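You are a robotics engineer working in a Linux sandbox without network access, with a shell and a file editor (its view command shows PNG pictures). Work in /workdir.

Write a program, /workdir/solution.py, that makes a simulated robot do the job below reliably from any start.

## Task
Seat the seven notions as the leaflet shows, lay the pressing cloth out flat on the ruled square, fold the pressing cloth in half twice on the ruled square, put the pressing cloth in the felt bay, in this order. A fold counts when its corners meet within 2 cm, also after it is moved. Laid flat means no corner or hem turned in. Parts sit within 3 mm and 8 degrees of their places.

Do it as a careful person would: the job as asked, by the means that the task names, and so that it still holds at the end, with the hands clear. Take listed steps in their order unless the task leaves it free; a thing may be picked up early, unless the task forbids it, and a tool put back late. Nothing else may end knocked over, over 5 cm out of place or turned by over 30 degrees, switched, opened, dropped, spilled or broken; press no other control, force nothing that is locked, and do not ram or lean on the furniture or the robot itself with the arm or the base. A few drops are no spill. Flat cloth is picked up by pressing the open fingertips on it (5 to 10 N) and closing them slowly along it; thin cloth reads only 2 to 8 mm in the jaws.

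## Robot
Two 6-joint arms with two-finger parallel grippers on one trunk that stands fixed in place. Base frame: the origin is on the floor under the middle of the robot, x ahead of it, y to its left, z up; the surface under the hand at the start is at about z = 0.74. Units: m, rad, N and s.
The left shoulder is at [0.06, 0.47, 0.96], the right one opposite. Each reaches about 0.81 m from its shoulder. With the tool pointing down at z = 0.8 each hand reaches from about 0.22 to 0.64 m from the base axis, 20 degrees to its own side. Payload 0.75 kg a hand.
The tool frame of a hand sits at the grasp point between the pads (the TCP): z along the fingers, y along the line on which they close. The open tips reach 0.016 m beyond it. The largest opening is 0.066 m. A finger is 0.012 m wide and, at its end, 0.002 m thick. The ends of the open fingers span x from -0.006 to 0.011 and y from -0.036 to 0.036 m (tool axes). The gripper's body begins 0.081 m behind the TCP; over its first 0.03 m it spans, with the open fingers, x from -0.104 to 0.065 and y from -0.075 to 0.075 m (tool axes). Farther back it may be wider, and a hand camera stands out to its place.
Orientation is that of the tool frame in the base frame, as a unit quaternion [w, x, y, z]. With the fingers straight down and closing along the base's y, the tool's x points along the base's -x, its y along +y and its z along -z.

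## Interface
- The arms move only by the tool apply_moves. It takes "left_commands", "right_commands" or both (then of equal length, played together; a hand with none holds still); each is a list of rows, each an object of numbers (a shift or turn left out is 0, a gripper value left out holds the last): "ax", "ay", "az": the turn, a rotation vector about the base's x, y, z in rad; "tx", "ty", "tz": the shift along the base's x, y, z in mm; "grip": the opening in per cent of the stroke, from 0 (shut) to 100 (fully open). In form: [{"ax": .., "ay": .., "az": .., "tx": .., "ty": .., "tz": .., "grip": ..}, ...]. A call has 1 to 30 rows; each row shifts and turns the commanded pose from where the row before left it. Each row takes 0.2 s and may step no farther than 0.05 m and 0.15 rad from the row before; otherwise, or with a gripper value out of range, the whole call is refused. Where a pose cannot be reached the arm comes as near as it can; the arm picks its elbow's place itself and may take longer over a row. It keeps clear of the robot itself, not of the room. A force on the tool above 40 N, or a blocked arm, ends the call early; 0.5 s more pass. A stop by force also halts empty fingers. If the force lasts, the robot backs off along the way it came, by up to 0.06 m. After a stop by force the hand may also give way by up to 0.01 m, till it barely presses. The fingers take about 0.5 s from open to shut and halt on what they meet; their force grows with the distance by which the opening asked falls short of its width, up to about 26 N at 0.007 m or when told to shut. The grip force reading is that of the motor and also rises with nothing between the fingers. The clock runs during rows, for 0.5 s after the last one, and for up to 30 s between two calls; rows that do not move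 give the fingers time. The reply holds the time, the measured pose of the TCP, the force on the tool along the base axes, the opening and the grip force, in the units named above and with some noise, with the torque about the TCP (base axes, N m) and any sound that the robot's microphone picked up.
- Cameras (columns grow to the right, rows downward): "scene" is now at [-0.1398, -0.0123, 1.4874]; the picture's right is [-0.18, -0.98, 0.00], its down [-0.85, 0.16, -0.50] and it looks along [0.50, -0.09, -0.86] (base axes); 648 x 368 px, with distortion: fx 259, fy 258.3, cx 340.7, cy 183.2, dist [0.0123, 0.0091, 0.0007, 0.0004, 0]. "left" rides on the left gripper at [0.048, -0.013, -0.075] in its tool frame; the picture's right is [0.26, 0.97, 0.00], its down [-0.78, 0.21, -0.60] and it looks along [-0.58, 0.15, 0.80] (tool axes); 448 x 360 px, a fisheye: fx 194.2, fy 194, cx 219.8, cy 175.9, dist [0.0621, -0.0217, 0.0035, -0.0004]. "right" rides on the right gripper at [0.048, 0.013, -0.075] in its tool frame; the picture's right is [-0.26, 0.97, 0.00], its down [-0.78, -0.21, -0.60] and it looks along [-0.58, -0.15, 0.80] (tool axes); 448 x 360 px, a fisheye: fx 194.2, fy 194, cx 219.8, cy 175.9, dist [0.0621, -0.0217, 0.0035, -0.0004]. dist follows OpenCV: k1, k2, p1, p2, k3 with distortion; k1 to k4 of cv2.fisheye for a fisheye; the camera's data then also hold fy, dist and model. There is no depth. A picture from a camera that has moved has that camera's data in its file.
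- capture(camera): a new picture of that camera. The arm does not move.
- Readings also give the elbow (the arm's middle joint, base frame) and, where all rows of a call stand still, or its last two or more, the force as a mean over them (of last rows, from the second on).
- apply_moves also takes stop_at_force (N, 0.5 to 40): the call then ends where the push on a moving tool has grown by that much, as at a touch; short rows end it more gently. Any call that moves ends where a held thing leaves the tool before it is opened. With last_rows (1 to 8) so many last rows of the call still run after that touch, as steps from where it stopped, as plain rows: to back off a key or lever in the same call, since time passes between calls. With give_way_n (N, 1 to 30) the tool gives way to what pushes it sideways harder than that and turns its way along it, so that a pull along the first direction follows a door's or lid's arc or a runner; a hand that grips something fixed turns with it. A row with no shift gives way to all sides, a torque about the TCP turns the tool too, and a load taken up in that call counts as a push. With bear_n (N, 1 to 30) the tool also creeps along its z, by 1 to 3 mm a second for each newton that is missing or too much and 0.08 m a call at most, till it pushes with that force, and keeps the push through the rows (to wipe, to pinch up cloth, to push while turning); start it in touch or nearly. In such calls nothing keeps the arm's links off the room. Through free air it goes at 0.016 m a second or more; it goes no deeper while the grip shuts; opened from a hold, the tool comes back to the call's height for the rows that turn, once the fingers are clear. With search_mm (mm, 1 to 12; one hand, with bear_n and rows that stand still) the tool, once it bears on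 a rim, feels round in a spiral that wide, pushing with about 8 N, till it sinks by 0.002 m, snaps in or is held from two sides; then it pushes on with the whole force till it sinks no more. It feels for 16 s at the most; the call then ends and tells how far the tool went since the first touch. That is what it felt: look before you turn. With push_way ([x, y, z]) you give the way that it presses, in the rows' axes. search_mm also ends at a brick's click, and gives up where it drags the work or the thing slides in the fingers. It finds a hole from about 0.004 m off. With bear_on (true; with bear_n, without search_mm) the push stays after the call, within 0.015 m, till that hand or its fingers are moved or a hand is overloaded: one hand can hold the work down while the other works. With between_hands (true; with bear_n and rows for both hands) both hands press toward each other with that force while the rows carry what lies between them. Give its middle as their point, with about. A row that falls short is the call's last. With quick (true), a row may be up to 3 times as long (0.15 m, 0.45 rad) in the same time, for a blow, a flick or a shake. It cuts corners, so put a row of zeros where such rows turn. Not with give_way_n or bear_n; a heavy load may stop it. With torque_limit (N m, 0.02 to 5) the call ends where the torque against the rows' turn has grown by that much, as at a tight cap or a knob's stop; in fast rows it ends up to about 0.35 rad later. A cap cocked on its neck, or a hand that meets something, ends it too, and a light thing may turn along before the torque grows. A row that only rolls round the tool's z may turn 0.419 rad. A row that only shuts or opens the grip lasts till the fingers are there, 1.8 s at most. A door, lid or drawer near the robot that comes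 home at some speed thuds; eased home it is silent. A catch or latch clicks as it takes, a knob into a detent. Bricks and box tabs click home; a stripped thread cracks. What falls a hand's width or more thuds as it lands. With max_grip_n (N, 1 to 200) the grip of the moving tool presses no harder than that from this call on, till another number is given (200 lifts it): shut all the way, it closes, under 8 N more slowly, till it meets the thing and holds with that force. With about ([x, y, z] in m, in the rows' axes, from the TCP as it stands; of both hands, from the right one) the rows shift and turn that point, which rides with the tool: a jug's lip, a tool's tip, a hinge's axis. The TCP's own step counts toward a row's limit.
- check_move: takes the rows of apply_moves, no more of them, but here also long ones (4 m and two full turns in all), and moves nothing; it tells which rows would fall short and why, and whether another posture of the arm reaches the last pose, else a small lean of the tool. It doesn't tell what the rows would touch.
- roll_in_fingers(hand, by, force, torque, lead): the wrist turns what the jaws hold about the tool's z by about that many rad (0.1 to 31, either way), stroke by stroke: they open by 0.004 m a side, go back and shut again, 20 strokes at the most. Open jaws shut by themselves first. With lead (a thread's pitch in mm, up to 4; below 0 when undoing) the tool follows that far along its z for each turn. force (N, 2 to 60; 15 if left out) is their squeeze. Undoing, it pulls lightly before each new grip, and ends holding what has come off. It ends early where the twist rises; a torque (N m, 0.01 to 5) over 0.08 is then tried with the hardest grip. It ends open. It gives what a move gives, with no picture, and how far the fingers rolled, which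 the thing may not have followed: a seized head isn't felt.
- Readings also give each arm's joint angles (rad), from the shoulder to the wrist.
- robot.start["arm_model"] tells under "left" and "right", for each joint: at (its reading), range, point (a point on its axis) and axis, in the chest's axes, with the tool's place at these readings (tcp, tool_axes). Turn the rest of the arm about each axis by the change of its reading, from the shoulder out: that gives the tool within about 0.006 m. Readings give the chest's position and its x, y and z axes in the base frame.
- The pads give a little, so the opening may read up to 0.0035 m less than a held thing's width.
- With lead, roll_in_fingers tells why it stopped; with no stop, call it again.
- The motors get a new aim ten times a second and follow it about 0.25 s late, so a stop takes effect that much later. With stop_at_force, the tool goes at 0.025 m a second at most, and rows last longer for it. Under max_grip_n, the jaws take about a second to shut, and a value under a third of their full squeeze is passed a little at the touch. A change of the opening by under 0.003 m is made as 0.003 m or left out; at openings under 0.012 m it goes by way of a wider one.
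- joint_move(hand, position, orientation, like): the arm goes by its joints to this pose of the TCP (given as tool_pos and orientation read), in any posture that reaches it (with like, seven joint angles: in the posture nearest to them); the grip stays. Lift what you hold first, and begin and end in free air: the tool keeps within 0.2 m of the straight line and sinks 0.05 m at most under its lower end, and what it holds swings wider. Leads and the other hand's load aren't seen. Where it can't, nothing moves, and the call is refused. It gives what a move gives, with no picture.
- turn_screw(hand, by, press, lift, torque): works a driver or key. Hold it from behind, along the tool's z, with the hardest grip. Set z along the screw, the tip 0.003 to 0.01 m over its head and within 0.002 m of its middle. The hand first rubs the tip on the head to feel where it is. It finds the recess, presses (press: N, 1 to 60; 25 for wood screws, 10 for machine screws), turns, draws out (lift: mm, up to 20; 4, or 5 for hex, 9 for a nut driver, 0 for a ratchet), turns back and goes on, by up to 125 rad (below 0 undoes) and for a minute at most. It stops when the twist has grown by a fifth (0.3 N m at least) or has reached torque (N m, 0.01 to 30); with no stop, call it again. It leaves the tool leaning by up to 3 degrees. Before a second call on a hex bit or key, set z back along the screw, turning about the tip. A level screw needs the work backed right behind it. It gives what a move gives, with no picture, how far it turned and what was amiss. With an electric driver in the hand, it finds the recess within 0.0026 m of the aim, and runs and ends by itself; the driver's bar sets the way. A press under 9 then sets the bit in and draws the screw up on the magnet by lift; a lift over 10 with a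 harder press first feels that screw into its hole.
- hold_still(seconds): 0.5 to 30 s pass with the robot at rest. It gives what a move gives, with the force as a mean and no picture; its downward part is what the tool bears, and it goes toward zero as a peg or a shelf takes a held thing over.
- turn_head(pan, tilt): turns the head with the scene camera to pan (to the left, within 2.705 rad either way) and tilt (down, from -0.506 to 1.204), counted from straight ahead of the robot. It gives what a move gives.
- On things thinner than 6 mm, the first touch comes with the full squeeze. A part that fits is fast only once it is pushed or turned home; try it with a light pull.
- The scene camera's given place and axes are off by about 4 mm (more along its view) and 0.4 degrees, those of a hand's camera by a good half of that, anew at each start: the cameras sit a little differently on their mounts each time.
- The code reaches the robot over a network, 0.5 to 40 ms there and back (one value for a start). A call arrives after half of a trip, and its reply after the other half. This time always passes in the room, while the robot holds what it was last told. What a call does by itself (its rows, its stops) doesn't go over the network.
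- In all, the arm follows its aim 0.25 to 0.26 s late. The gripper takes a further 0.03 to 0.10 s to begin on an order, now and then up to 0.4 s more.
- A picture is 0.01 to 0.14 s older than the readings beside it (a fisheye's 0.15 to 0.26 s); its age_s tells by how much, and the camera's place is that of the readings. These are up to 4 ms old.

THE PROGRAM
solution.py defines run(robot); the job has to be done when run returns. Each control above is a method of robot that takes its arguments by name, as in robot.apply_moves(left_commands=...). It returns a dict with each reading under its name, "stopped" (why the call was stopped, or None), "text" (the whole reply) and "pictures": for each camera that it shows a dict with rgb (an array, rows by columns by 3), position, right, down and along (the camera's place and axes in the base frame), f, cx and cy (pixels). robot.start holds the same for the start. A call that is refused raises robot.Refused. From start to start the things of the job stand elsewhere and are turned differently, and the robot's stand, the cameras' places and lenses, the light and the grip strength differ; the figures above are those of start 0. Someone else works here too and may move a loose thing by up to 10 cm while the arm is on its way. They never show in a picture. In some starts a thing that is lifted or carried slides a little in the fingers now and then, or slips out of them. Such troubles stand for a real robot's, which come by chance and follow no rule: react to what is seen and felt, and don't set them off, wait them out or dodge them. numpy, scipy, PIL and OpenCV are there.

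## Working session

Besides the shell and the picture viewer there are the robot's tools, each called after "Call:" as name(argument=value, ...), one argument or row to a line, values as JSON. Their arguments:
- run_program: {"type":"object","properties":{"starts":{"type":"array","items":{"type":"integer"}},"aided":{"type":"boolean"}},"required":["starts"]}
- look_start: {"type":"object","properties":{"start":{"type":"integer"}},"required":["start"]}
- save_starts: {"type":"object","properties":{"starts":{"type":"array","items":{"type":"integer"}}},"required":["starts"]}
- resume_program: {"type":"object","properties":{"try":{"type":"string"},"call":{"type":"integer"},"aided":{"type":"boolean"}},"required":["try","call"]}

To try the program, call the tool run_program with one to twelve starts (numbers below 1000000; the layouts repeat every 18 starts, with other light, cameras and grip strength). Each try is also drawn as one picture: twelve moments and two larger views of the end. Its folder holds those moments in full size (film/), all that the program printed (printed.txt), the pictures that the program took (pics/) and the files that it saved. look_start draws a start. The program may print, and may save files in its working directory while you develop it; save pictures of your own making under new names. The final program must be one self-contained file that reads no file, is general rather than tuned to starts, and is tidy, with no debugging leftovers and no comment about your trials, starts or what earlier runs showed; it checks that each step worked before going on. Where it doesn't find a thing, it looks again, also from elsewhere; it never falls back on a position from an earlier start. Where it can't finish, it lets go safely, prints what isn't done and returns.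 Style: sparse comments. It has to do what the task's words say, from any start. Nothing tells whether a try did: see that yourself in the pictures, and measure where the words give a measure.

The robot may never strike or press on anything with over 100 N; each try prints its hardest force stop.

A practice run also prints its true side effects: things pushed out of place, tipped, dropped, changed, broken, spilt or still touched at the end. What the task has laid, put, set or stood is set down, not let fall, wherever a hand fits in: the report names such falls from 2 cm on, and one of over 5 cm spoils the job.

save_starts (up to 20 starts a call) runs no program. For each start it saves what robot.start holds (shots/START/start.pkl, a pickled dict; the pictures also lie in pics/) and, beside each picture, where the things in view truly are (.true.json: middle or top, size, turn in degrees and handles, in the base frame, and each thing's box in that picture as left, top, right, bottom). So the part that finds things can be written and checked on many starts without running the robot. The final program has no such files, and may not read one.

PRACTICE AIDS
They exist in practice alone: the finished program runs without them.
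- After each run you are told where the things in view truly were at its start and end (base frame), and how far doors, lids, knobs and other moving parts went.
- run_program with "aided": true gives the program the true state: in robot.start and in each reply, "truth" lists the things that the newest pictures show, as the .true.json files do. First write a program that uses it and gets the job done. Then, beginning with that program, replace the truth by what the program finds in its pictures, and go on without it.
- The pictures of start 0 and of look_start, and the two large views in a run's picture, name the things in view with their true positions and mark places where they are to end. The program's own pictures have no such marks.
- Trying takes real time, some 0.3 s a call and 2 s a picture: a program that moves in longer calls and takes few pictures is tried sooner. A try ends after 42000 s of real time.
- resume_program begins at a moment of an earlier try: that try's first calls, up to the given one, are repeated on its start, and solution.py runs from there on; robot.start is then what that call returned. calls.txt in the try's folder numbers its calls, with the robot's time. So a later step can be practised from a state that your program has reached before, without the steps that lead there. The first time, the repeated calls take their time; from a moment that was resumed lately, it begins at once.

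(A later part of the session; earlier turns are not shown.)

View /workdir/view/a.png

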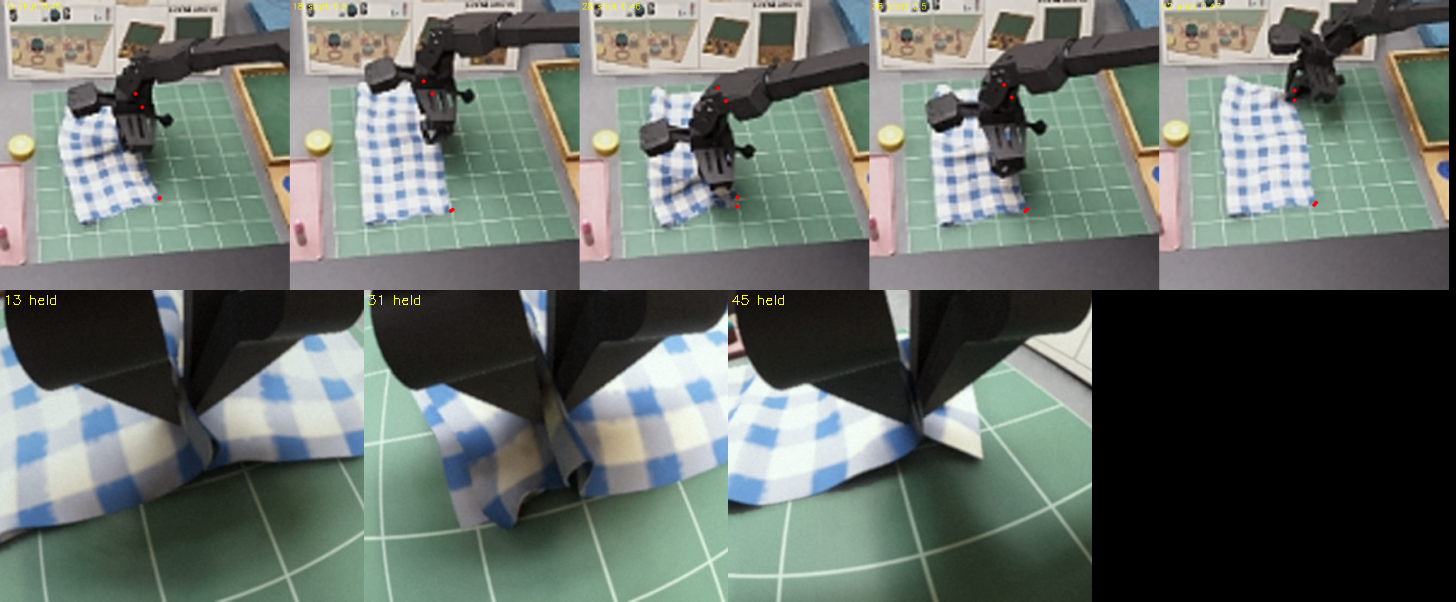

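```bash
cd /workdir && python3 - <<'P'
s=open('common.py').read()
s=s[:s.index('def pinch_at')]
s+='''def gather(rig,poses,F,pace=0.0047):
    for _ in range(6):
        count=int(max(a.width for a in poses)/pace)+2
        grips={a:np.r_[a.width,a.width,np.linspace(a.width,0,count)[1:],0] for a in poses}
        if rig.play({a:[p]*(count+2) for a,p in poses.items()},grips,loads=F): return True
    return False
def pinch_at(rig,poses,W,F,pace=0.0047):
    hover(rig,poses,W)
    above={a:p.shifted(UP*0.008) for a,p in poses.items()}
    rig.move({a:[p.shifted(UP*0.03),p] for a,p in above.items()},0.02,dict.fromkeys(poses,W)); rig.settle(above,0.0015,4)
    rig.play({a:[p.shifted(UP*z) for z in (0.005,0.002,0,0)] for a,p in poses.items()},loads=np.array([0,0,0,0.5])*F)
    gather(rig,poses,F,pace)
    print('   forces',[a.force.tolist() for a in poses],'drift',[(1e3*(a.pose.p-p.p)).round(1).tolist() for a,p in poses.items()])
'''
open('common.py','w').write(s)
s=open('e42.py').read()
s=s.replace("""    hover(rig,poses,W); keep('held',rig.look(R)); keep('held',rig.look(L))
    press(rig,poses,dict.fromkeys(poses,W))
    if not rig.grip(dict.fromkeys(poses,0.0),12): rig.grip(dict.fromkeys(poses,0.0),4)
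""","    pinch_at(rig,poses,W,F)\n")
open('e42.py','w').write(s)
P
./p.sh e42.py 053 'INS=(0.018,0.02);W=0.066;F=10;BACK=0.2;END=0.012'
```

```text
(no output)
```

Call:
resume_program(
  try="053_start3",
  call=265,
  aided=true,
)

```text
start 3: the program ran to its end; ended at 504 s after 42 calls; force stops 0; side effects: none; picture: runs/066_start3/film.png
truly, at the start (base frame, m): blue cotton reel middle [0.334, 0.115, 0.764], turned -46.0 degrees; red cotton reel middle [0.315, 0.236, 0.764], turned -20.0 degrees; black cotton reel middle [0.345, 0.179, 0.764], turned -22.0 degrees; tailors thimble middle [0.392, 0.263, 0.755], turned -48.0 degrees; round tape measure middle [0.455, 0.065, 0.751], turned -150.0 degrees; little pincushion middle [0.266, 0.125, 0.763], turned 104.0 degrees; chalk pen middle [0.252, 0.062, 0.776], turned -48.0 degrees; pressing cloth middle [0.52, 0.241, 0.756], its own corners [[0.473, 0.346, 0.741], [0.46, 0.2, 0.74], [0.578, 0.187, 0.741], [0.589, 0.336, 0.741]], 30% lying open; ruled square top [0.4, -0.18, 0.74], turned -90.0 degrees; felt bay top [0.475, -0.515, 0.748], turned -90.0 degrees; pink notions tray middle [0.312, 0.165, 0.746], turned -90.0 degrees; leaflet middle [0.701, -0.163, 0.873], turned -93.0 degrees; wooden fitting tray middle [0.41, -0.515, 0.758], turned -90.0 degrees
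truly, at the end (base frame, m): blue cotton reel middle [0.334, 0.115, 0.764], turned -46.0 degrees; red cotton reel middle [0.315, 0.236, 0.764], turned -20.0 degrees; black cotton reel middle [0.345, 0.179, 0.764], turned -22.0 degrees; tailors thimble middle [0.392, 0.263, 0.755], turned -48.0 degrees; round tape measure middle [0.439, 0.031, 0.751], turned 166.0 degrees; little pincushion middle [0.266, 0.125, 0.763], turned 104.0 degrees; chalk pen middle [0.252, 0.062, 0.776], turned -48.0 degrees; pressing cloth middle [0.352, -0.102, 0.747], its own corners [[0.437, -0.172, 0.745], [0.421, -0.177, 0.741], [0.432, -0.145, 0.741], [0.425, -0.152, 0.742]], 26% lying open; ruled square top [0.4, -0.18, 0.74], turned -90.0 degrees; felt bay top [0.475, -0.515, 0.748], turned -90.0 degrees; wooden fitting tray middle [0.41, -0.515, 0.758], turned -90.0 degrees; pink notions tray middle [0.312, 0.165, 0.746], turned -90.0 degrees
2 start [[182, 13, 4], [166, 7, 1], [-113, 2, 4], [-118, 2, 1]] 0.5 0.756 [0.0, 0.0]
[[-139, 145], [-113, 5], [180, -1], [176, 152]] [[-131, 141], [-117, 2], [180, -1], [176, 152]]
[[20, 131, 0], [31, 22, 0]] [(np.float64(-85.0), np.float64(28.0)), (np.float64(95.0), np.float64(28.0))] 0.023598939924315675
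   forces [[3.3, -6.5, 14.6], [3.4, 1.3, 17.4]] drift [[-1.0, -2.0, 1.7], [1.5, 1.6, 2.0]]
12 shut [[154, 13, 4], [132, 7, 1], [-81, 5, 1], [-66, 7, 1]] 0.39 0.769 [0.0027, 0.0031]
16 up 100 [[98, 8, 1], [78, 4, 5], [-37, 17, 1], [-14, 15, 1]] 0.22 0.86 [0.0027, 0.0031]
19 hanging [[97, 19, 44], [94, 17, 62], [54, 40, 44], [86, 37, 51]] 0.1 0.938 [0.0027, 0.0031]
23 half down [[75, 10, 1], [71, 9, 5], [36, 33, 0], [60, 27, 1]] 0.16 0.842 [0.0024, 0.0031]
25 down [[40, 9, 5], [24, 3, 1], [34, 34, 2], [27, 26, 2]] 0.22 0.784 [0.0027, 0.0031]
29 open [[39, 6, 5], [23, 0, 1], [34, 32, 1], [27, 25, 2]] 0.24 0.778 [0.0303, 0.0299]
37 held folded [37, 8, 5] 0.26
40 held folded [25, 28, 2] 0.26
42 laid [[37, 8, 5], [21, 3, 1], [32, 35, 1], [25, 28, 2]] 0.26 0.77 [0.0303, 0.066]
gaps {'01': (17, 17), '02': (27, 28), '03': (23, 24), '12': (34, 34), '13': (25, 25), '23': (10, 10)}
== call 42 t 503.5 folded
```

```bash
cd /workdir && ./v2.sh 066 2:
```

```text
(no output)
```

View /workdir/view/a.png

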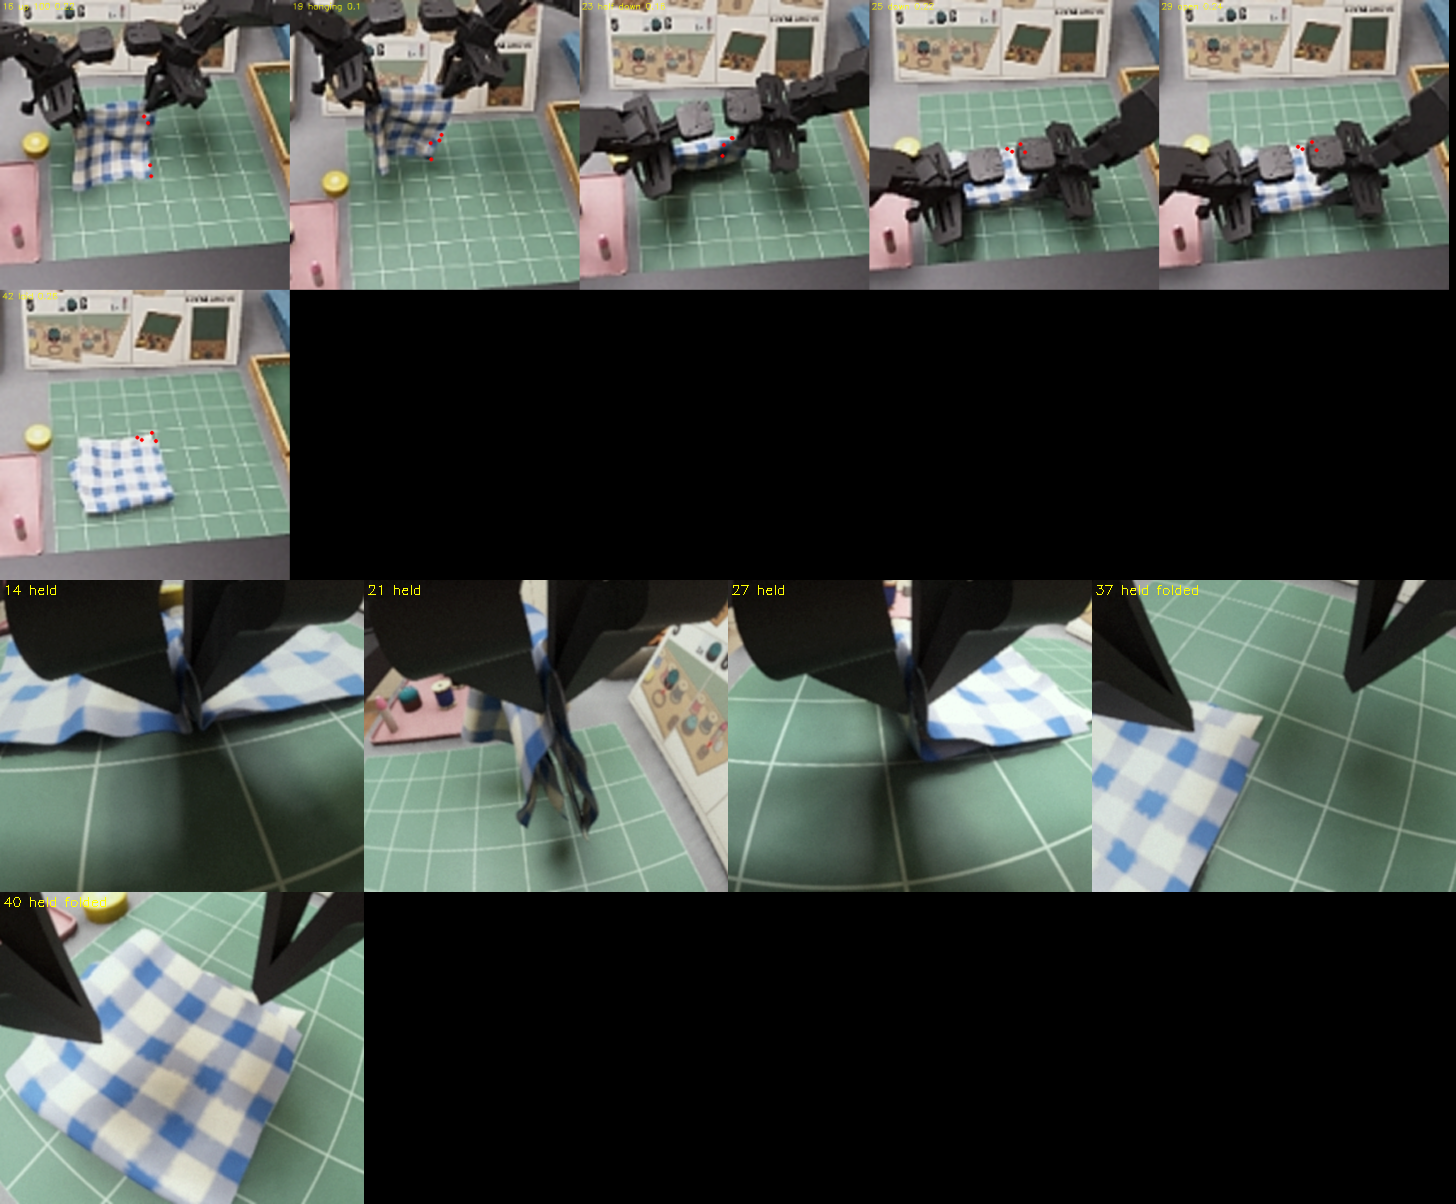

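```bash
cd /workdir && mkdir -p old && cp src/h_fold.py old/h_fold_classic.py && python3 - <<'P'
s=open('e42.py').read()
s=s.replace("""    a,b=(c[0].p+c[3].p)/2,(c[1].p+c[2].p)/2
""","""    C=own(rig); P,Q=(C[0]+C[1])/2,(C[2]+C[3])/2
    b=at_height((P+Q)/2,TABLE); n=np.cross(UP,unit(at_height(P-Q,0))); a=b+n*(((c[0].p+c[3].p)/2-b)@n)
""")
s=s.replace("rig.park(L); closeup(rig,R,own(rig,0),'held folded'); ","rig.park(L); ")
open('e42.py','w').write(s)
P
./p.sh e42.py 053 'INS=(0.018,0.016);W=0.066;F=10;BACK=0.2;END=0.012'
```

```text
(no output)
```

Call:
resume_program(
  try="053_start3",
  call=265,
  aided=true,
)

```text
start 3: the program ran to its end; ended at 501 s after 40 calls; force stops 0; side effects: none; picture: runs/067_start3/film.png
truly, at the start (base frame, m): blue cotton reel middle [0.334, 0.115, 0.764], turned -46.0 degrees; red cotton reel middle [0.315, 0.236, 0.764], turned -20.0 degrees; black cotton reel middle [0.345, 0.179, 0.764], turned -22.0 degrees; tailors thimble middle [0.392, 0.263, 0.755], turned -48.0 degrees; round tape measure middle [0.455, 0.065, 0.751], turned -150.0 degrees; little pincushion middle [0.266, 0.125, 0.763], turned 104.0 degrees; chalk pen middle [0.252, 0.062, 0.776], turned -48.0 degrees; pressing cloth middle [0.52, 0.241, 0.756], its own corners [[0.473, 0.346, 0.741], [0.46, 0.2, 0.74], [0.578, 0.187, 0.741], [0.589, 0.336, 0.741]], 30% lying open; ruled square top [0.4, -0.18, 0.74], turned -90.0 degrees; felt bay top [0.475, -0.515, 0.748], turned -90.0 degrees; pink notions tray middle [0.312, 0.165, 0.746], turned -90.0 degrees; leaflet middle [0.701, -0.163, 0.873], turned -93.0 degrees; wooden fitting tray middle [0.41, -0.515, 0.758], turned -90.0 degrees
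truly, at the end (base frame, m): blue cotton reel middle [0.334, 0.115, 0.764], turned -46.0 degrees; red cotton reel middle [0.315, 0.236, 0.764], turned -20.0 degrees; black cotton reel middle [0.345, 0.179, 0.764], turned -22.0 degrees; tailors thimble middle [0.392, 0.263, 0.755], turned -48.0 degrees; round tape measure middle [0.439, 0.031, 0.751], turned 166.0 degrees; little pincushion middle [0.266, 0.125, 0.763], turned 104.0 degrees; chalk pen middle [0.252, 0.062, 0.776], turned -48.0 degrees; pressing cloth middle [0.355, -0.096, 0.751], its own corners [[0.43, -0.176, 0.743], [0.413, -0.173, 0.745], [0.418, -0.163, 0.746], [0.425, -0.12, 0.745]], 25% lying open; ruled square top [0.4, -0.18, 0.74], turned -90.0 degrees; felt bay top [0.475, -0.515, 0.748], turned -90.0 degrees; wooden fitting tray middle [0.41, -0.515, 0.758], turned -90.0 degrees; pink notions tray middle [0.312, 0.165, 0.746], turned -90.0 degrees
2 start [[182, 13, 4], [166, 7, 1], [-113, 2, 4], [-118, 2, 1]] 0.5 0.756 [0.0, 0.0]
[[-139, 145], [-113, 5], [180, -1], [176, 152]] [[-131, 141], [-117, 2], [180, -1], [176, 152]]
[[25, 131, 0], [29, 22, 0]] [(np.float64(-88.0), np.float64(28.0)), (np.float64(92.0), np.float64(28.0))] 0.022772401478124635
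   [call 12 stop] stopped in row 11 (right hand): the held thing left the tool; the commanded pose is now the measured one []
   forces [[-1.6, 1.1, 13.2], [2.7, 2.9, 14.9]] drift [[-0.6, -1.2, 1.7], [2.8, 0.2, 2.3]]
14 shut [[152, 11, 3], [135, 11, 2], [-94, 7, 2], [-103, 8, 1]] 0.41 0.77 [0.0024, 0.0027]
18 up 100 [[88, -3, 1], [70, -1, 4], [-49, 9, 1], [-57, 11, 1]] 0.26 0.86 [0.0024, 0.0027]
21 hanging [[93, 12, 43], [91, 13, 62], [53, 26, 40], [66, 48, 15]] 0.11 0.937 [0.0024, 0.0027]
25 half down [[77, -2, 1], [60, 1, 4], [32, 17, 2], [53, 42, 1]] 0.18 0.842 [0.0024, 0.0027]
27 down [[34, 5, 1], [18, 6, 3], [19, 17, 5], [26, 60, 5]] 0.19 0.781 [0.0024, 0.0027]
31 open [[32, -1, 1], [15, 2, 2], [17, 12, 5], [27, 55, 3]] 0.22 0.777 [0.0303, 0.0296]
38 held folded [25, 60, 5] 0.25
40 laid [[30, 4, 3], [13, 7, 5], [18, 17, 6], [25, 60, 5]] 0.25 0.769 [0.0303, 0.0656]
gaps {'01': (17, 17), '02': (18, 18), '03': (56, 56), '12': (11, 11), '13': (54, 54), '23': (44, 44)}
== call 40 t 501.4 folded
```

```bash
cd /workdir && ls runs | tail -3 && ./v2.sh 067 1:
```

```text
065_start3
066_start3
067_start3
```

View /workdir/view/a.png

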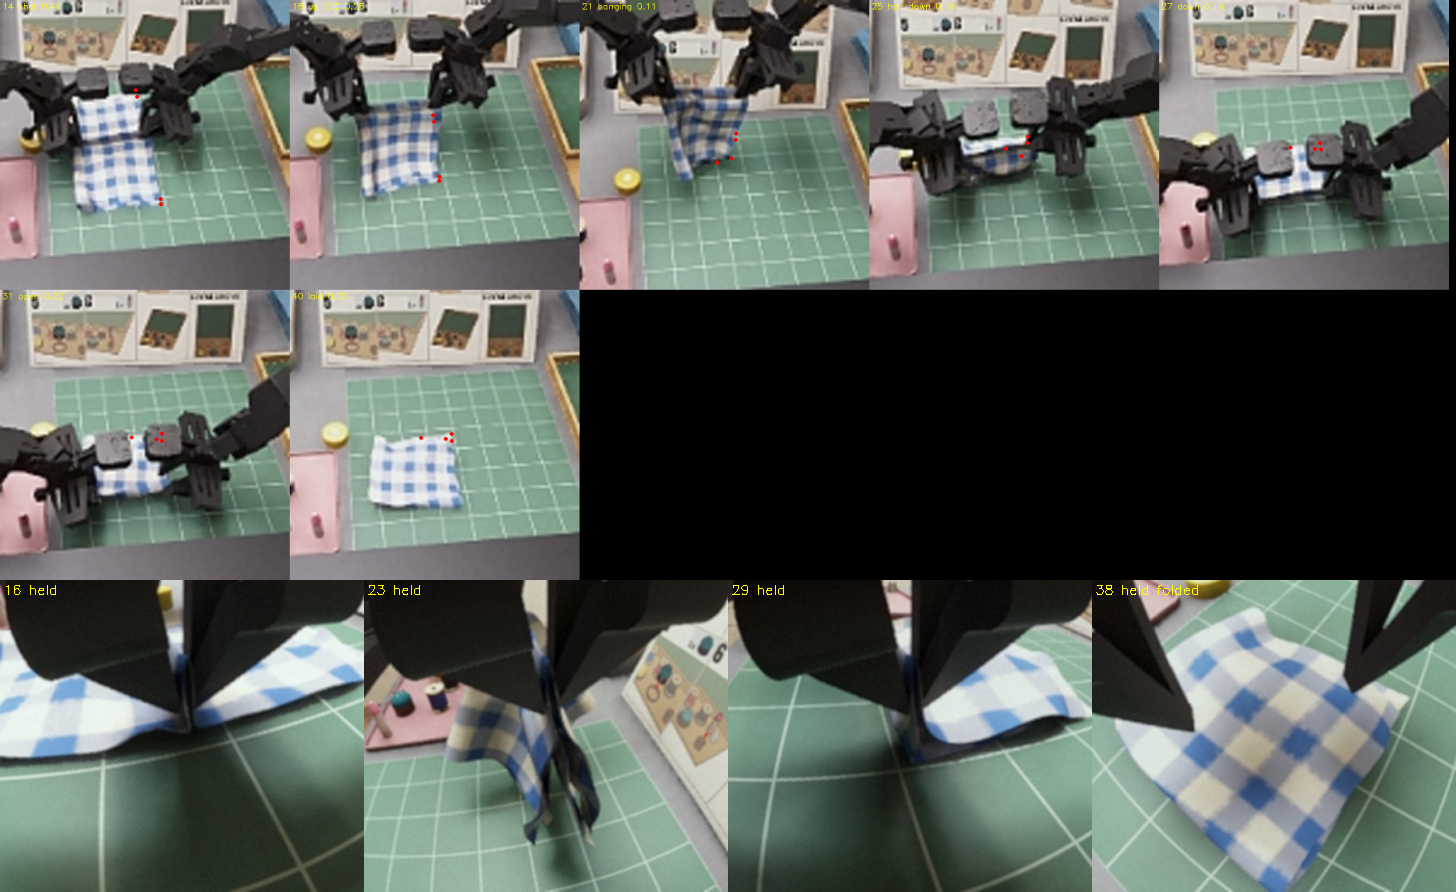

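```bash
cd /workdir && python3 - <<'P'
s=open('e42.py').read()
head=s[:s.index('def body')]
open('common.py','a').write(head)
open('e42.py','w').write(s[s.index('def body'):])
P
cat > e44.py <<'E'
def body(robot):
    rig,L,R=resume(robot); m=rig.mat
    c=survey(rig).sheet(); C0=own(rig); P,Q=(C0[0]+C0[1])/2,(C0[2]+C0[3])/2
    b=at_height((P+Q)/2,TABLE); n=np.cross(UP,unit(at_height(P-Q,0))); a=b+n*(((c[0].p+c[3].p)/2-b)@n)
    way=unit(b-a); pts={L:at_height(a+way*INS[0],TABLE),R:at_height(b-way*INS[1],TABLE)}
    poses=crease_poses(rig,pts,W)
    hover(rig,poses,OPENING)
    if LOOK:
        for arm in rig.arms:
            before=arm.pose; v=look_on_mat(rig,arm); print(arm.name,v.sure,'corr',(1e3*before.twist_to(arm.pose)).round(1))
    above={a:p.shifted(UP*0.008) for a,p in poses.items()}
    rig.move({a:[p.shifted(UP*0.03),p] for a,p in above.items()},0.02,dict.fromkeys(poses,W)); rig.settle(above,0.0015,4)
    def tilt(): return [round(1e3*(a.pose([0,0.033,TIP])-a.pose([0,-0.033,TIP]))[2]*np.sign(a.pose.R[0,1]),2) for a in rig.arms]
    print('far minus near tip height',tilt())
    rig.play({a:[p.shifted(UP*z) for z in (0.005,0.002,0,0,0,0)] for a,p in poses.items()},loads=np.array([0,0,0,0.5,1,1])*F)
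    for w in np.r_[np.arange(W,0.004,-PACE),0]:
        rig.play({a:[p] for a,p in poses.items()},dict.fromkeys(poses,w),loads=F); _scene(rig)
        D=(1e3*(own(rig)-C0))[:,0].round().astype(int)
        print(round(w*1e3),'w',[round(1e3*a.width,1) for a in rig.arms],'gf',rig.reply['right_grip_force'],'far low/top',-D[0],-D[1],'near low/top',D[3],D[2],'tilt',tilt(),'R',(1e3*(R.pose.p-poses[R].p)).round(1),R.force)
    rig.move({a:[a.pose.shifted(UP*z) for z in (0.03,0.165)] for a in poses},0.012); DEV('hanging')
E
./p.sh e44.py 053 'INS=(0.018,0.016);W=0.066;F=10;PACE=0.006;LOOK=True'
```

```text
(no output)
```

Call:
resume_program(
  try="053_start3",
  call=265,
  aided=true,
)

```text
start 3: the program ran to its end; ended at 473 s after 40 calls; force stops 0; side effects: visit cloth is still touched; picture: runs/068_start3/film.png
truly, at the start (base frame, m): blue cotton reel middle [0.334, 0.115, 0.764], turned -46.0 degrees; red cotton reel middle [0.315, 0.236, 0.764], turned -20.0 degrees; black cotton reel middle [0.345, 0.179, 0.764], turned -22.0 degrees; tailors thimble middle [0.392, 0.263, 0.755], turned -48.0 degrees; round tape measure middle [0.455, 0.065, 0.751], turned -150.0 degrees; little pincushion middle [0.266, 0.125, 0.763], turned 104.0 degrees; chalk pen middle [0.252, 0.062, 0.776], turned -48.0 degrees; pressing cloth middle [0.52, 0.241, 0.756], its own corners [[0.473, 0.346, 0.741], [0.46, 0.2, 0.74], [0.578, 0.187, 0.741], [0.589, 0.336, 0.741]], 30% lying open; ruled square top [0.4, -0.18, 0.74], turned -90.0 degrees; felt bay top [0.475, -0.515, 0.748], turned -90.0 degrees; pink notions tray middle [0.312, 0.165, 0.746], turned -90.0 degrees; leaflet middle [0.701, -0.163, 0.873], turned -93.0 degrees; wooden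 fitting tray middle [0.41, -0.515, 0.758], turned -90.0 degrees
truly, at the end (base frame, m): blue cotton reel middle [0.334, 0.115, 0.764], turned -46.0 degrees; red cotton reel middle [0.315, 0.236, 0.764], turned -20.0 degrees; black cotton reel middle [0.345, 0.179, 0.764], turned -22.0 degrees; tailors thimble middle [0.392, 0.263, 0.755], turned -48.0 degrees; round tape measure middle [0.439, 0.031, 0.751], turned 166.0 degrees; little pincushion middle [0.266, 0.125, 0.763], turned 104.0 degrees; chalk pen middle [0.252, 0.062, 0.776], turned -48.0 degrees; pressing cloth middle [0.431, -0.1, 0.845], its own corners [[0.435, -0.17, 0.77], [0.434, -0.17, 0.79], [0.401, -0.162, 0.772], [0.434, -0.163, 0.776]], 9% lying open; ruled square top [0.4, -0.18, 0.74], turned -90.0 degrees; felt bay top [0.475, -0.515, 0.748], turned -90.0 degrees; leaflet middle [0.701, -0.163, 0.873], turned -93.0 degrees; pink notions tray middle [0.312, 0.165, 0.746], turned -90.0 degrees; wooden fitting tray middle [0.41, -0.515, 0.758], turned -90.0 degrees; mending basket middle [0.745, 0.215, 0.767], turned -90.0 degrees; patched orange t-shirt middle [0.756, 0.221, 0.778], its own corners (two of the hem, then the upper outer ends) [[0.786, 0.198, 0.745], [0.728, 0.209, 0.745], [0.661, 0.188, 0.745], [0.806, 0.264, 0.745]], the middle of its top edge [0.721, 0.225, 0.804], 17% lying open
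left True corr [ 0.  -0.1 -0.2  0.7  1.3  0.8]
right True corr [ 0.1 -0.6 -0.3 -0.6 -1.  -1.4]
far minus near tip height [np.float64(-0.33), np.float64(0.03)]
66 w [66.0, 66.0] gf 0.8 far low/top 5 3 near low/top -3 -3 tilt [np.float64(0.15), np.float64(-0.17)] R [-1.4 -0.3  2.3] [ 4.5  4.9 15. ]
60 w [59.8, 58.5] gf 2.7 far low/top 4 1 near low/top 6 5 tilt [np.float64(0.15), np.float64(1.12)] R [5.  0.7 2.4] [-0.1  0.6 21.9]
54 w [54.1, 52.7] gf 2.6 far low/top 14 13 near low/top 4 1 tilt [np.float64(0.12), np.float64(-0.69)] R [-4.3  0.5  2.2] [-1.5 -2.6 19.3]
   [call 21 stop] stopped in row 1 (right hand): the held thing left the tool; the commanded pose is now the measured one []
48 w [49.0, 46.2] gf 0.5 far low/top 8 6 near low/top 18 14 tilt [np.float64(-0.59), np.float64(1.73)] R [7.6 2.2 2.6] [ 0.2 -0.4  2.3]
42 w [42.8, 42.2] gf 2.0 far low/top 21 21 near low/top 11 6 tilt [np.float64(0.99), np.float64(-0.56)] R [-4.6 -0.4  2.2] [ 4.5  2.3 15.9]
36 w [36.0, 36.0] gf 1.7 far low/top 11 11 near low/top 21 16 tilt [np.float64(-0.34), np.float64(2.86)] R [11.6 -0.4  2.2] [-7.5 -1.6 20.5]
30 w [29.6, 28.6] gf 2.3 far low/top 23 25 near low/top 15 12 tilt [np.float64(0.24), np.float64(-1.14)] R [-1.1 -1.2  2. ] [ 1.7 -2.6 19.2]
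24 w [15.0, 23.8] gf 0.0 far low/top 21 22 near low/top 16 13 tilt [np.float64(0.99), np.float64(1.5)] R [5.1 3.9 1.5] [-0.6 -1.9 20.9]
18 w [17.7, 17.0] gf 2.3 far low/top 30 32 near low/top 13 10 tilt [np.float64(-0.52), np.float64(-0.35)] R [-1.  -0.6  2.1] [ 8.1  5.9 19.4]
12 w [10.9, 11.2] gf 0.0 far low/top 30 33 near low/top 14 11 tilt [np.float64(0.42), np.float64(0.85)] R [2.5 1.4 1.4] [ 0.8 -0.1 25. ]
6 w [9.2, 5.8] gf 0.7 far low/top 38 40 near low/top 16 13 tilt [np.float64(-0.04), np.float64(-1.07)] R [-2.4 -1.   1.5] [ 0.7 -1.2 25.4]
0 w [3.1, 2.7] gf 32.9 far low/top 29 32 near low/top 25 22 tilt [np.float64(0.48), np.float64(2.11)] R [7.7 3.  1.6] [-3.1 -1.  26.6]
40 hanging [[35, 10, 30], [34, 10, 50], [1, 18, 32], [34, 17, 36]] 0.09 0.923 [0.0027, 0.0027]
```

```bash
cd /workdir && cat > tv.py <<'E'
from dev import *
# top views of the whole mat: tv.py RUNS TAGPREFIXES [slice]
V=[v for r in sys.argv[1].split(',') for v in views(r) if v.tag.startswith(tuple(sys.argv[2].split(',')))]
if len(sys.argv)>3: V=eval('V['+sys.argv[3]+']')
ims=[]
for v in V:
    t=v.truth['pressing cloth']; off=v.mat.p-v.truth['ruled square']['top']; c=v.mat.p
    P=Plan(c[0]+np.array([-.2,.21]),c[1]+np.array([-.2,.21]),0.0008,TABLE+0.002); im=np.clip(P.draw(v)[::-1,::-1],0,255).astype(np.uint8).copy()
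    dots(im,np.array(im.shape[1::-1])-1-P.index(np.array(t['own_corners'])+off),1,r=2.5)
    ims.append(label(im,f'{v.call} {v.tag} {t["lies_open"]}'))
show('a',montage(ims,3,1.0))
E
python3 tv.py 068 'scene survey,L ,R '
```

```text
(no output)
```

View /workdir/view/a.png

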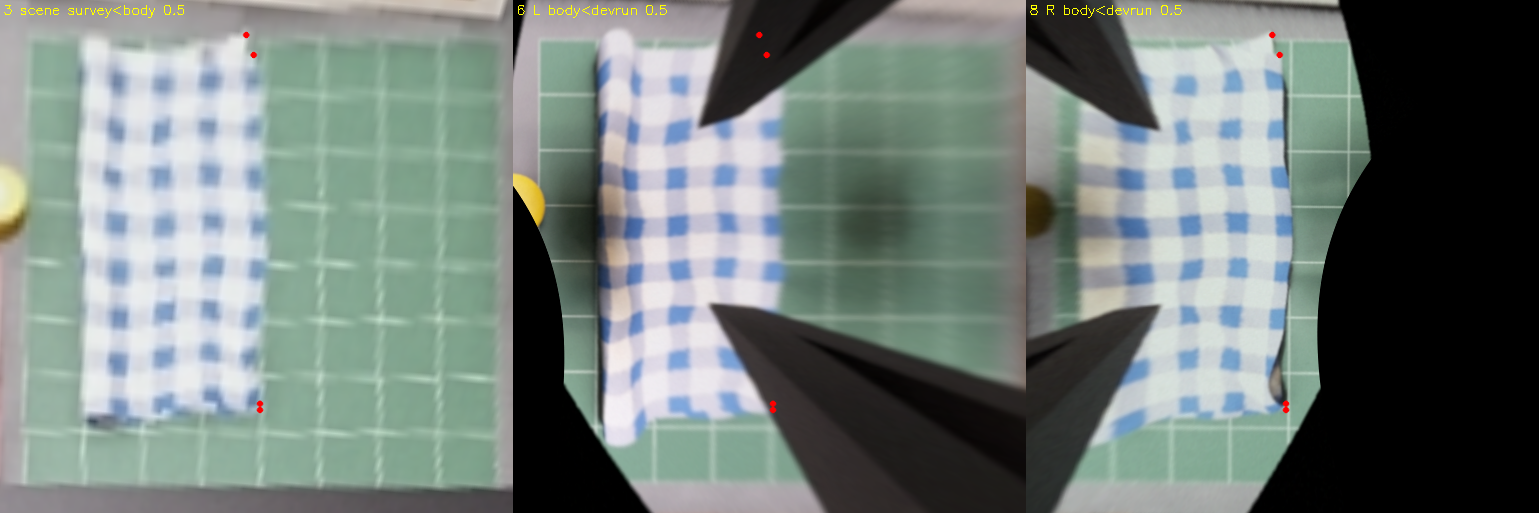

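```bash
cd /workdir && python3 - <<'P'
s=open('src/b_robot.py').read()
s=s.replace("""        for pose, load in zip(poses, loads):
            ahead""","""        for pose, before, load in zip(poses, poses[:1] + poses, loads):
            ahead""")
s=s.replace("way = J @ (ahead - q) * [1, 1, 0]","way = (pose.p - before.p) * [1, 1, 0]")
open('src/b_robot.py','w').write(s)
s=open('src/g_cloth.py').read()
a=s.index("def press("); b=s.index("def survey(")
s=s[:a]+'''def press(rig, poses, widths, load=6.5):
    above = {arm: pose.shifted(UP * 0.008) for arm, pose in poses.items()}
    rig.move({arm: [pose.shifted(UP * 0.03), pose] for arm, pose in above.items()}, 0.02, widths)
    rig.settle(above, 0.0015, 4)
    return rig.play({arm: [pose.shifted(UP * z) for z in (0.005, 0.002, 0, 0, 0)] for arm, pose in poses.items()},
                    loads=np.array([0, 0, 0, 0.5, 1]) * load)


def gather(rig, poses, width, load=6.5, pace=0.006):
    """Shuts the fingers along the cloth under pressure, which a stopped call takes off."""
    press(rig, poses, dict.fromkeys(poses, width), load)
    for _ in range(6):
        if rig.grip(dict.fromkeys(poses, 0.0), int(max(arm.width for arm in poses) / pace) + 1):
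            return
        rig.play({arm: [arm.pose.shifted(UP * (pose.p[2] - arm.pose.p[2]))] * 2 for arm, pose in poses.items()}, loads=load)


def pinch(rig, poses, width, by=0.02):
    gather(rig, poses, width)
    rig.move({arm: arm.pose.shifted(UP * by) for arm in poses}, 0.008)
    return all(holds_cloth(arm) for arm in poses)


'''+s[b:]
open('src/g_cloth.py','w').write(s)
s=open('common.py').read()
s=s[:s.index('def gather(')]
open('common.py','w').write(s)
P
cat > src/h_fold.py <<'E'
P = dict(inset=0.016, width=0.066, load=10.0, pace=0.006, taut=0.002, top=0.165, back=0.2, end=0.012, drag=0.0)


def apart(poses, width=0.0):
    a, b = poses.values()
    return min(clearance(a, width, hand_solids(b)), clearance(b, width, hand_solids(a)))


def tip_of(arm):
    return arm.pose([0, 0, TIP])


class Crease:
    """Pinches up both ends of a fold line, lets the halves hang together and lays them down trailing."""

    def __init__(self, rig, left, right, way, finish):
        self.rig, self.way = rig, way
        self.along = unit(at_height(right - left, 0))
        self.ahead = np.cross(UP, self.along)
        self.ends = {rig.left: at_height(left, TABLE) + P["inset"] * self.along,
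                     rig.right: at_height(right, TABLE) - P["inset"] * self.along}
        self.finish = (finish - (left + right) / 2) @ self.ahead
        self.start = self.finish - way * (0.135 + P["drag"])
        for least in np.arange(0.1, 0.7, 0.03):
            self.poses = {arm: self.astride(arm, least) for arm in rig.arms}
            if apart(self.poses, OPENING) > 0.02:
                break

    def astride(self, arm, least):
        for lean in np.arange(least, 0.62, 0.03):
            pose = touching(self.ends[arm], bearing(arm.side * self.along), lean)
            if all(arm.reaches(pose.shifted(shift)) for shift in (0, self.ahead * self.start + UP * P["top"])):
                break
        return pose

    def at(self, x, z, back=0.0):
        poses = {}
        for arm, pose in self.poses.items():
            tip = pose([0, 0, TIP]) + self.ahead * x + UP * z - arm.side * self.along * P["taut"]
            yaw, lean = yaw_and_lean(pose.R)
            for more in np.arange(0, 0.5, 0.02):
                R = tool_axes(yaw, lean + (more * heading(arm.outward(tip)) - self.way * back * self.ahead)[:2])
                poses[arm] = Pose(tip - R @ [0, 0, TIP], R)
                if arm.reaches(poses[arm]):
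                    break
        return poses

    def carry(self, *stations):
        poses = [self.at(*station) for station in stations]
        return self.rig.move({arm: [station[arm] for station in poses] for arm in self.poses}, 0.012)

    def take(self):
        gather(self.rig, self.poses, P["width"], P["load"], P["pace"])

    def hang(self):
        self.carry((0, 0.03), (0, P["top"] - 0.02), (self.start, P["top"]))
        self.rig.pause(1.0)

    def lay(self):
        rig, back = self.rig, P["back"] * (self.way < 0)
        path = [(0.0, 0.145, 0), (0.2, 0.125, 0.3), (0.52, 0.075, 0.7), (0.84, 0.028, 1), (1.0, P["end"], 1)]
        self.carry(*[(self.start + (self.finish - self.start) * t, z, back * k) for t, z, k in path])
        rig.let_go(rig.arms, 0.03, 5)
        rig.move({arm: [arm.pose.shifted(UP * z + self.way * self.ahead * 0.012) for z in (0.04, 0.1)] for arm in rig.arms}, 0.015)


def turn_strip(rig, corners, goal):
    """Turns the once folded cloth a quarter turn under two fingertips, so that its fold lies on the left."""
    centre = np.mean([corner.p for corner in corners], 0)
    angle = wrap(bearing(rig.mat.R[:, 0]) - bearing(corners[0].p + corners[3].p - corners[1].p - corners[2].p))
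    paths = {}
    for arm, corner, middle in zip(rig.arms, corners, (0.6, 0.2)):
        spot = corner.p + np.array([0.04, 0.035]) @ corner.hems[::-arm.side]
        paths[arm] = [fingertip(arm, centre + (goal - centre) * min(1, 1.6 * t) + turn(UP * angle * t) @ (spot - centre) * (1 + 0.02 * min(1, 4 * t)),
                                arm.outward(spot) + angle * (t - middle)) for t in np.linspace(0, 1, 28)]
    return draw_along(rig, paths)
E
cat >> common.py <<'E'
def loud_crease(rig,c,tag):
    print('  ',tag,[mm(p)[:2] for p in c.ends.values()],[(int(np.degrees(yaw_and_lean(p.R)[0])),int(np.degrees(length(yaw_and_lean(p.R)[1])))) for p in c.poses.values()])
    hover(rig,c.poses); [look_on_mat(rig,a) for a in rig.arms]
    c.take(); DEV('shut'); c.hang(); DEV('hanging'); keep('held',rig.look(rig.right)); c.lay(); rig.park(*rig.arms); DEV('laid'); gaps(rig); mark(rig,tag)
E
cat > e45.py <<'E'
P.update(Q)
def body(robot):
    rig,L,R=resume(robot); m=rig.mat
    if FIRST:
        DEV('start'); C=own(rig); C=C[np.argsort([(bearing(p-C.mean(0))-np.pi/2)%(2*np.pi) for p in C])]
        loud_crease(rig,Crease(rig,(C[0]+C[3])/2,(C[1]+C[2])/2,-1,m([-0.07,0,0])),'fold 1')
        turn_strip(rig,survey(rig).sheet(),m([0.012,0.08,0])); rig.park(L,R); mark(rig,'turned')
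    c=survey(rig).sheet(); DEV('strip'); C=own(rig); C=C[np.argsort(C[:,0])]; A,B=C[2:].mean(0),C[:2].mean(0)
    b=at_height((A+B)/2,TABLE); n=np.cross(UP,unit(at_height(A-B,0))); a=b+n*(((c[0].p+c[3].p)/2-b)@n)
    loud_crease(rig,Crease(rig,a,b,WAY,m([-0.115 if WAY<0 else 0.05,0,0])),'fold 2')
    closeup(rig,R,own(rig).mean(0)-[0.0,-0.03,0],'held folded')
E
./p.sh e45.py 052 'Q={};FIRST=True;WAY=-1'
```

```text
(no output)
```

Call:
resume_program(
  try="052_start3",
  call=212,
  aided=true,
)

```text
start 3: the program ran to its end; ended at 477 s after 67 calls; force stops 0; side effects: none; picture: runs/069_start3/film.png
truly, at the start (base frame, m): blue cotton reel middle [0.334, 0.115, 0.764], turned -46.0 degrees; red cotton reel middle [0.315, 0.236, 0.764], turned -20.0 degrees; black cotton reel middle [0.345, 0.179, 0.764], turned -22.0 degrees; tailors thimble middle [0.392, 0.263, 0.755], turned -48.0 degrees; round tape measure middle [0.455, 0.065, 0.751], turned -150.0 degrees; little pincushion middle [0.266, 0.125, 0.763], turned 104.0 degrees; chalk pen middle [0.252, 0.062, 0.776], turned -48.0 degrees; pressing cloth middle [0.52, 0.241, 0.756], its own corners [[0.473, 0.346, 0.741], [0.46, 0.2, 0.74], [0.578, 0.187, 0.741], [0.589, 0.336, 0.741]], 30% lying open; ruled square top [0.4, -0.18, 0.74], turned -90.0 degrees; felt bay top [0.475, -0.515, 0.748], turned -90.0 degrees; pink notions tray middle [0.312, 0.165, 0.746], turned -90.0 degrees; leaflet middle [0.701, -0.163, 0.873], turned -93.0 degrees; wooden fitting tray middle [0.41, -0.515, 0.758], turned -90.0 degrees
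truly, at the end (base frame, m): blue cotton reel middle [0.334, 0.115, 0.764], turned -46.0 degrees; red cotton reel middle [0.315, 0.236, 0.764], turned -20.0 degrees; black cotton reel middle [0.345, 0.179, 0.764], turned -22.0 degrees; tailors thimble middle [0.392, 0.263, 0.755], turned -48.0 degrees; round tape measure middle [0.449, 0.046, 0.751], turned 179.0 degrees; little pincushion middle [0.266, 0.125, 0.763], turned 104.0 degrees; chalk pen middle [0.252, 0.062, 0.776], turned -48.0 degrees; pressing cloth middle [0.339, -0.082, 0.752], its own corners [[0.436, -0.165, 0.743], [0.428, -0.076, 0.741], [0.359, -0.024, 0.741], [0.355, -0.147, 0.744]], 33% lying open; ruled square top [0.4, -0.18, 0.74], turned -90.0 degrees; felt bay top [0.475, -0.515, 0.748], turned -90.0 degrees; pink notions tray middle [0.312, 0.165, 0.746], turned -90.0 degrees; leaflet middle [0.701, -0.163, 0.873], turned -93.0 degrees; wooden fitting tray middle [0.41, -0.515, 0.758], turned -90.0 degrees
2 start [[148, 138, 6], [-139, 145, 19], [-151, -143, 1], [144, -155, 1]] 0.97 0.759 [0.0, 0.0]
   fold 1 [[3, 126], [-2, -133]] [(-91, 34), (88, 5)]
15 shut [[115, 151, 4], [-109, 142, 21], [-118, -150, 1], [114, -150, 1]] 0.78 0.771 [0.0017, 0.0037]
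18 hanging [[108, 137, 55], [71, 133, 44], [64, -160, 41], [65, -149, 40]] 0.11 0.929 [0.0017, 0.0017]
25 laid [[52, 145, 13], [39, 119, 1], [36, -163, 1], [42, -154, 1]] 0.51 0.759 [0.0303, 0.0303]
gaps {'01': (29, 31), '23': (11, 11)}
== call 25 t 395.5 fold 1
== call 36 t 421.6 turned
39 strip [[171, 19, 8], [132, 45, 1], [-135, 8, 1], [-125, 4, 1]] 0.51 0.758 [0.0, 0.0]
   fold 2 [[-1, 137], [9, 35]] [(-84, 29), (95, 29)]
   [call 50 stop] stopped in row 10 (left hand): the held thing left the tool; the commanded pose is now the measured one []
53 shut [[159, 40, 8], [133, 78, 1], [-105, 24, 1], [-94, 18, 1]] 0.43 0.767 [0.002, 0.0017]
56 hanging [[30, 27, 7], [34, 107, 1], [-23, 136, 1], [-10, 35, 47]] 0.13 0.92 [0.002, 0.0017]
   [call 59 stop] None ["left hand out of reach, approached as far as the arm can: row 20 (row 20: the arm would meet the robot's body; short by 0.005 m and 0.0 rad)"]
63 laid [[36, 15, 3], [28, 104, 1], [-41, 156, 1], [-45, 33, 4]] 0.33 0.78 [0.0303, 0.0299]
gaps {'01': (89, 89), '03': (83, 83), '12': (86, 86), '13': (102, 102)}
== call 63 t 470.0 fold 2
67 held folded [28, 104, 1] 0.33
```

```bash
cd /workdir && ./v2.sh 069
```

```text
(no output)
```

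View /workdir/view/a.png

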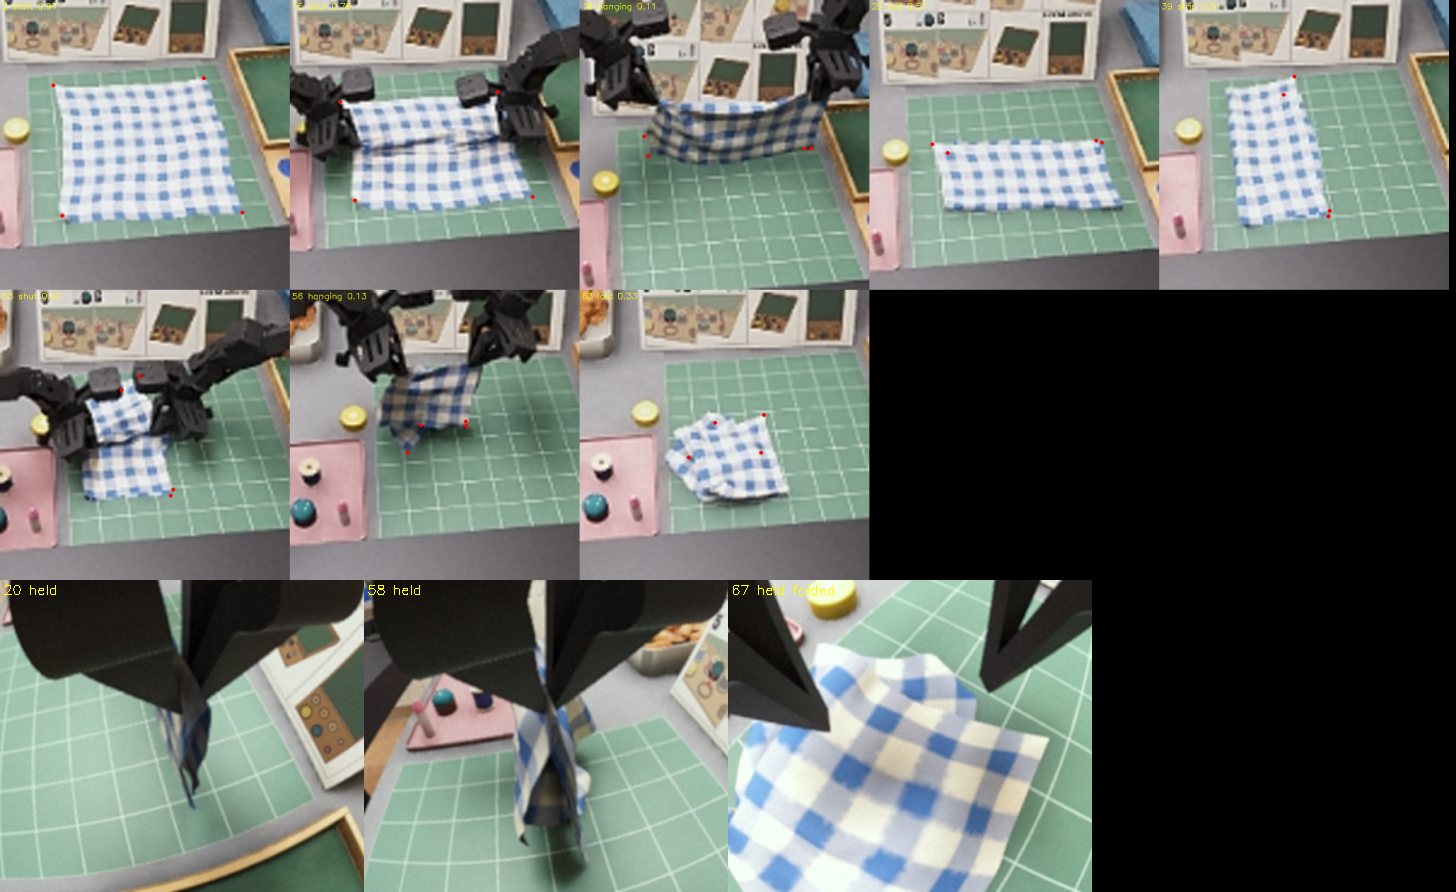

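```bash
cd /workdir && cat > e46.py <<'E'
def body(robot):
    rig,L,R=resume(robot); m=rig.mat
    closeup(rig,L,own(rig,1),'held before')
    c=ClothMap(look_on_mat(rig,L),m,0.001).square_corner(survey(rig).sheet()[0]) if 0 else survey(rig).sheet()[0]
    print(mm(c.p),mm(c.tip))
    for inset,W,shut in TRIES:
        pose=pinch_pose(L,at_height(c.p+inset*c.inward,TABLE),bearing(c.inward),W,surroundings(rig)); y,l=yaw_and_lean(pose.R); print(np.degrees([y,length(l)]))
        hover(rig,{L:pose},W); press(rig,{L:pose},{L:W},8)
        rig.grip({L:shut},8); keep('held shut',rig.look(L)); DEV('shut')
        rig.play({L:[pose]*2},loads=8); rig.grip({L:W+0.006},8); keep('held open',rig.look(L)); lift(rig,L)
        closeup(rig,L,own(rig,1),'held after')
    rig.park(L); DEV('dressed'); mark(rig,'dressed')
E
./p.sh e46.py 052 'TRIES=[(0.03,0.04,0.0),(0.04,0.05,0.0)]'
```

```text
(no output)
```

Call:
resume_program(
  try="052_start3",
  call=212,
  aided=true,
)

```text
start 3: the program ran to its end; ended at 416 s after 45 calls; force stops 0; side effects: none; picture: runs/070_start3/film.png
truly, at the start (base frame, m): blue cotton reel middle [0.334, 0.115, 0.764], turned -46.0 degrees; red cotton reel middle [0.315, 0.236, 0.764], turned -20.0 degrees; black cotton reel middle [0.345, 0.179, 0.764], turned -22.0 degrees; tailors thimble middle [0.392, 0.263, 0.755], turned -48.0 degrees; round tape measure middle [0.455, 0.065, 0.751], turned -150.0 degrees; little pincushion middle [0.266, 0.125, 0.763], turned 104.0 degrees; chalk pen middle [0.252, 0.062, 0.776], turned -48.0 degrees; pressing cloth middle [0.52, 0.241, 0.756], its own corners [[0.473, 0.346, 0.741], [0.46, 0.2, 0.74], [0.578, 0.187, 0.741], [0.589, 0.336, 0.741]], 30% lying open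; ruled square top [0.4, -0.18, 0.74], turned -90.0 degrees; felt bay top [0.475, -0.515, 0.748], turned -90.0 degrees; pink notions tray middle [0.312, 0.165, 0.746], turned -90.0 degrees; leaflet middle [0.701, -0.163, 0.873], turned -93.0 degrees; wooden fitting tray middle [0.41, -0.515, 0.758], turned -90.0 degrees
truly, at the end (base frame, m): blue cotton reel middle [0.334, 0.115, 0.764], turned -46.0 degrees; red cotton reel middle [0.315, 0.236, 0.764], turned -20.0 degrees; black cotton reel middle [0.345, 0.179, 0.764], turned -22.0 degrees; tailors thimble middle [0.392, 0.263, 0.755], turned -48.0 degrees; round tape measure middle [0.439, 0.031, 0.751], turned 166.0 degrees; little pincushion middle [0.266, 0.125, 0.763], turned 104.0 degrees; chalk pen middle [0.252, 0.062, 0.776], turned -48.0 degrees; pressing cloth middle [0.388, -0.173, 0.742], its own corners [[0.542, -0.03, 0.746], [0.268, -0.034, 0.765], [0.231, -0.296, 0.741], [0.53, -0.328, 0.741]], 95% lying open; ruled square top [0.4, -0.18, 0.74], turned -90.0 degrees; felt bay top [0.475, -0.515, 0.748], turned -90.0 degrees; wooden fitting tray middle [0.41, -0.515, 0.758], turned -90.0 degrees; pink notions tray middle [0.312, 0.165, 0.746], turned -90.0 degrees
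4 held before [-139, 145, 19] 0.97
[-147, 154, 1] [-136, 141, 1]
[-49.8297   0.    ]
16 shut [[140, 147, 5], [-149, 146, 2], [-160, -134, 1], [139, -150, 1]] 0.94 0.756 [0.0, 0.0]
25 held after [-133, 157, 18] 0.95
[-49.8297   0.    ]
34 shut [[141, 150, 5], [-120, 148, 24], [-169, -115, 1], [130, -148, 1]] 0.93 0.764 [0.0017, 0.0]
43 held after [-132, 146, 25] 0.95
45 dressed [[142, 150, 6], [-132, 146, 25], [-169, -116, 1], [130, -148, 1]] 0.95 0.765 [0.066, 0.0]
== call 45 t 415.5 dressed
```

```bash
cd /workdir && python3 hw.py 070 held
```

```text
(no output)
```

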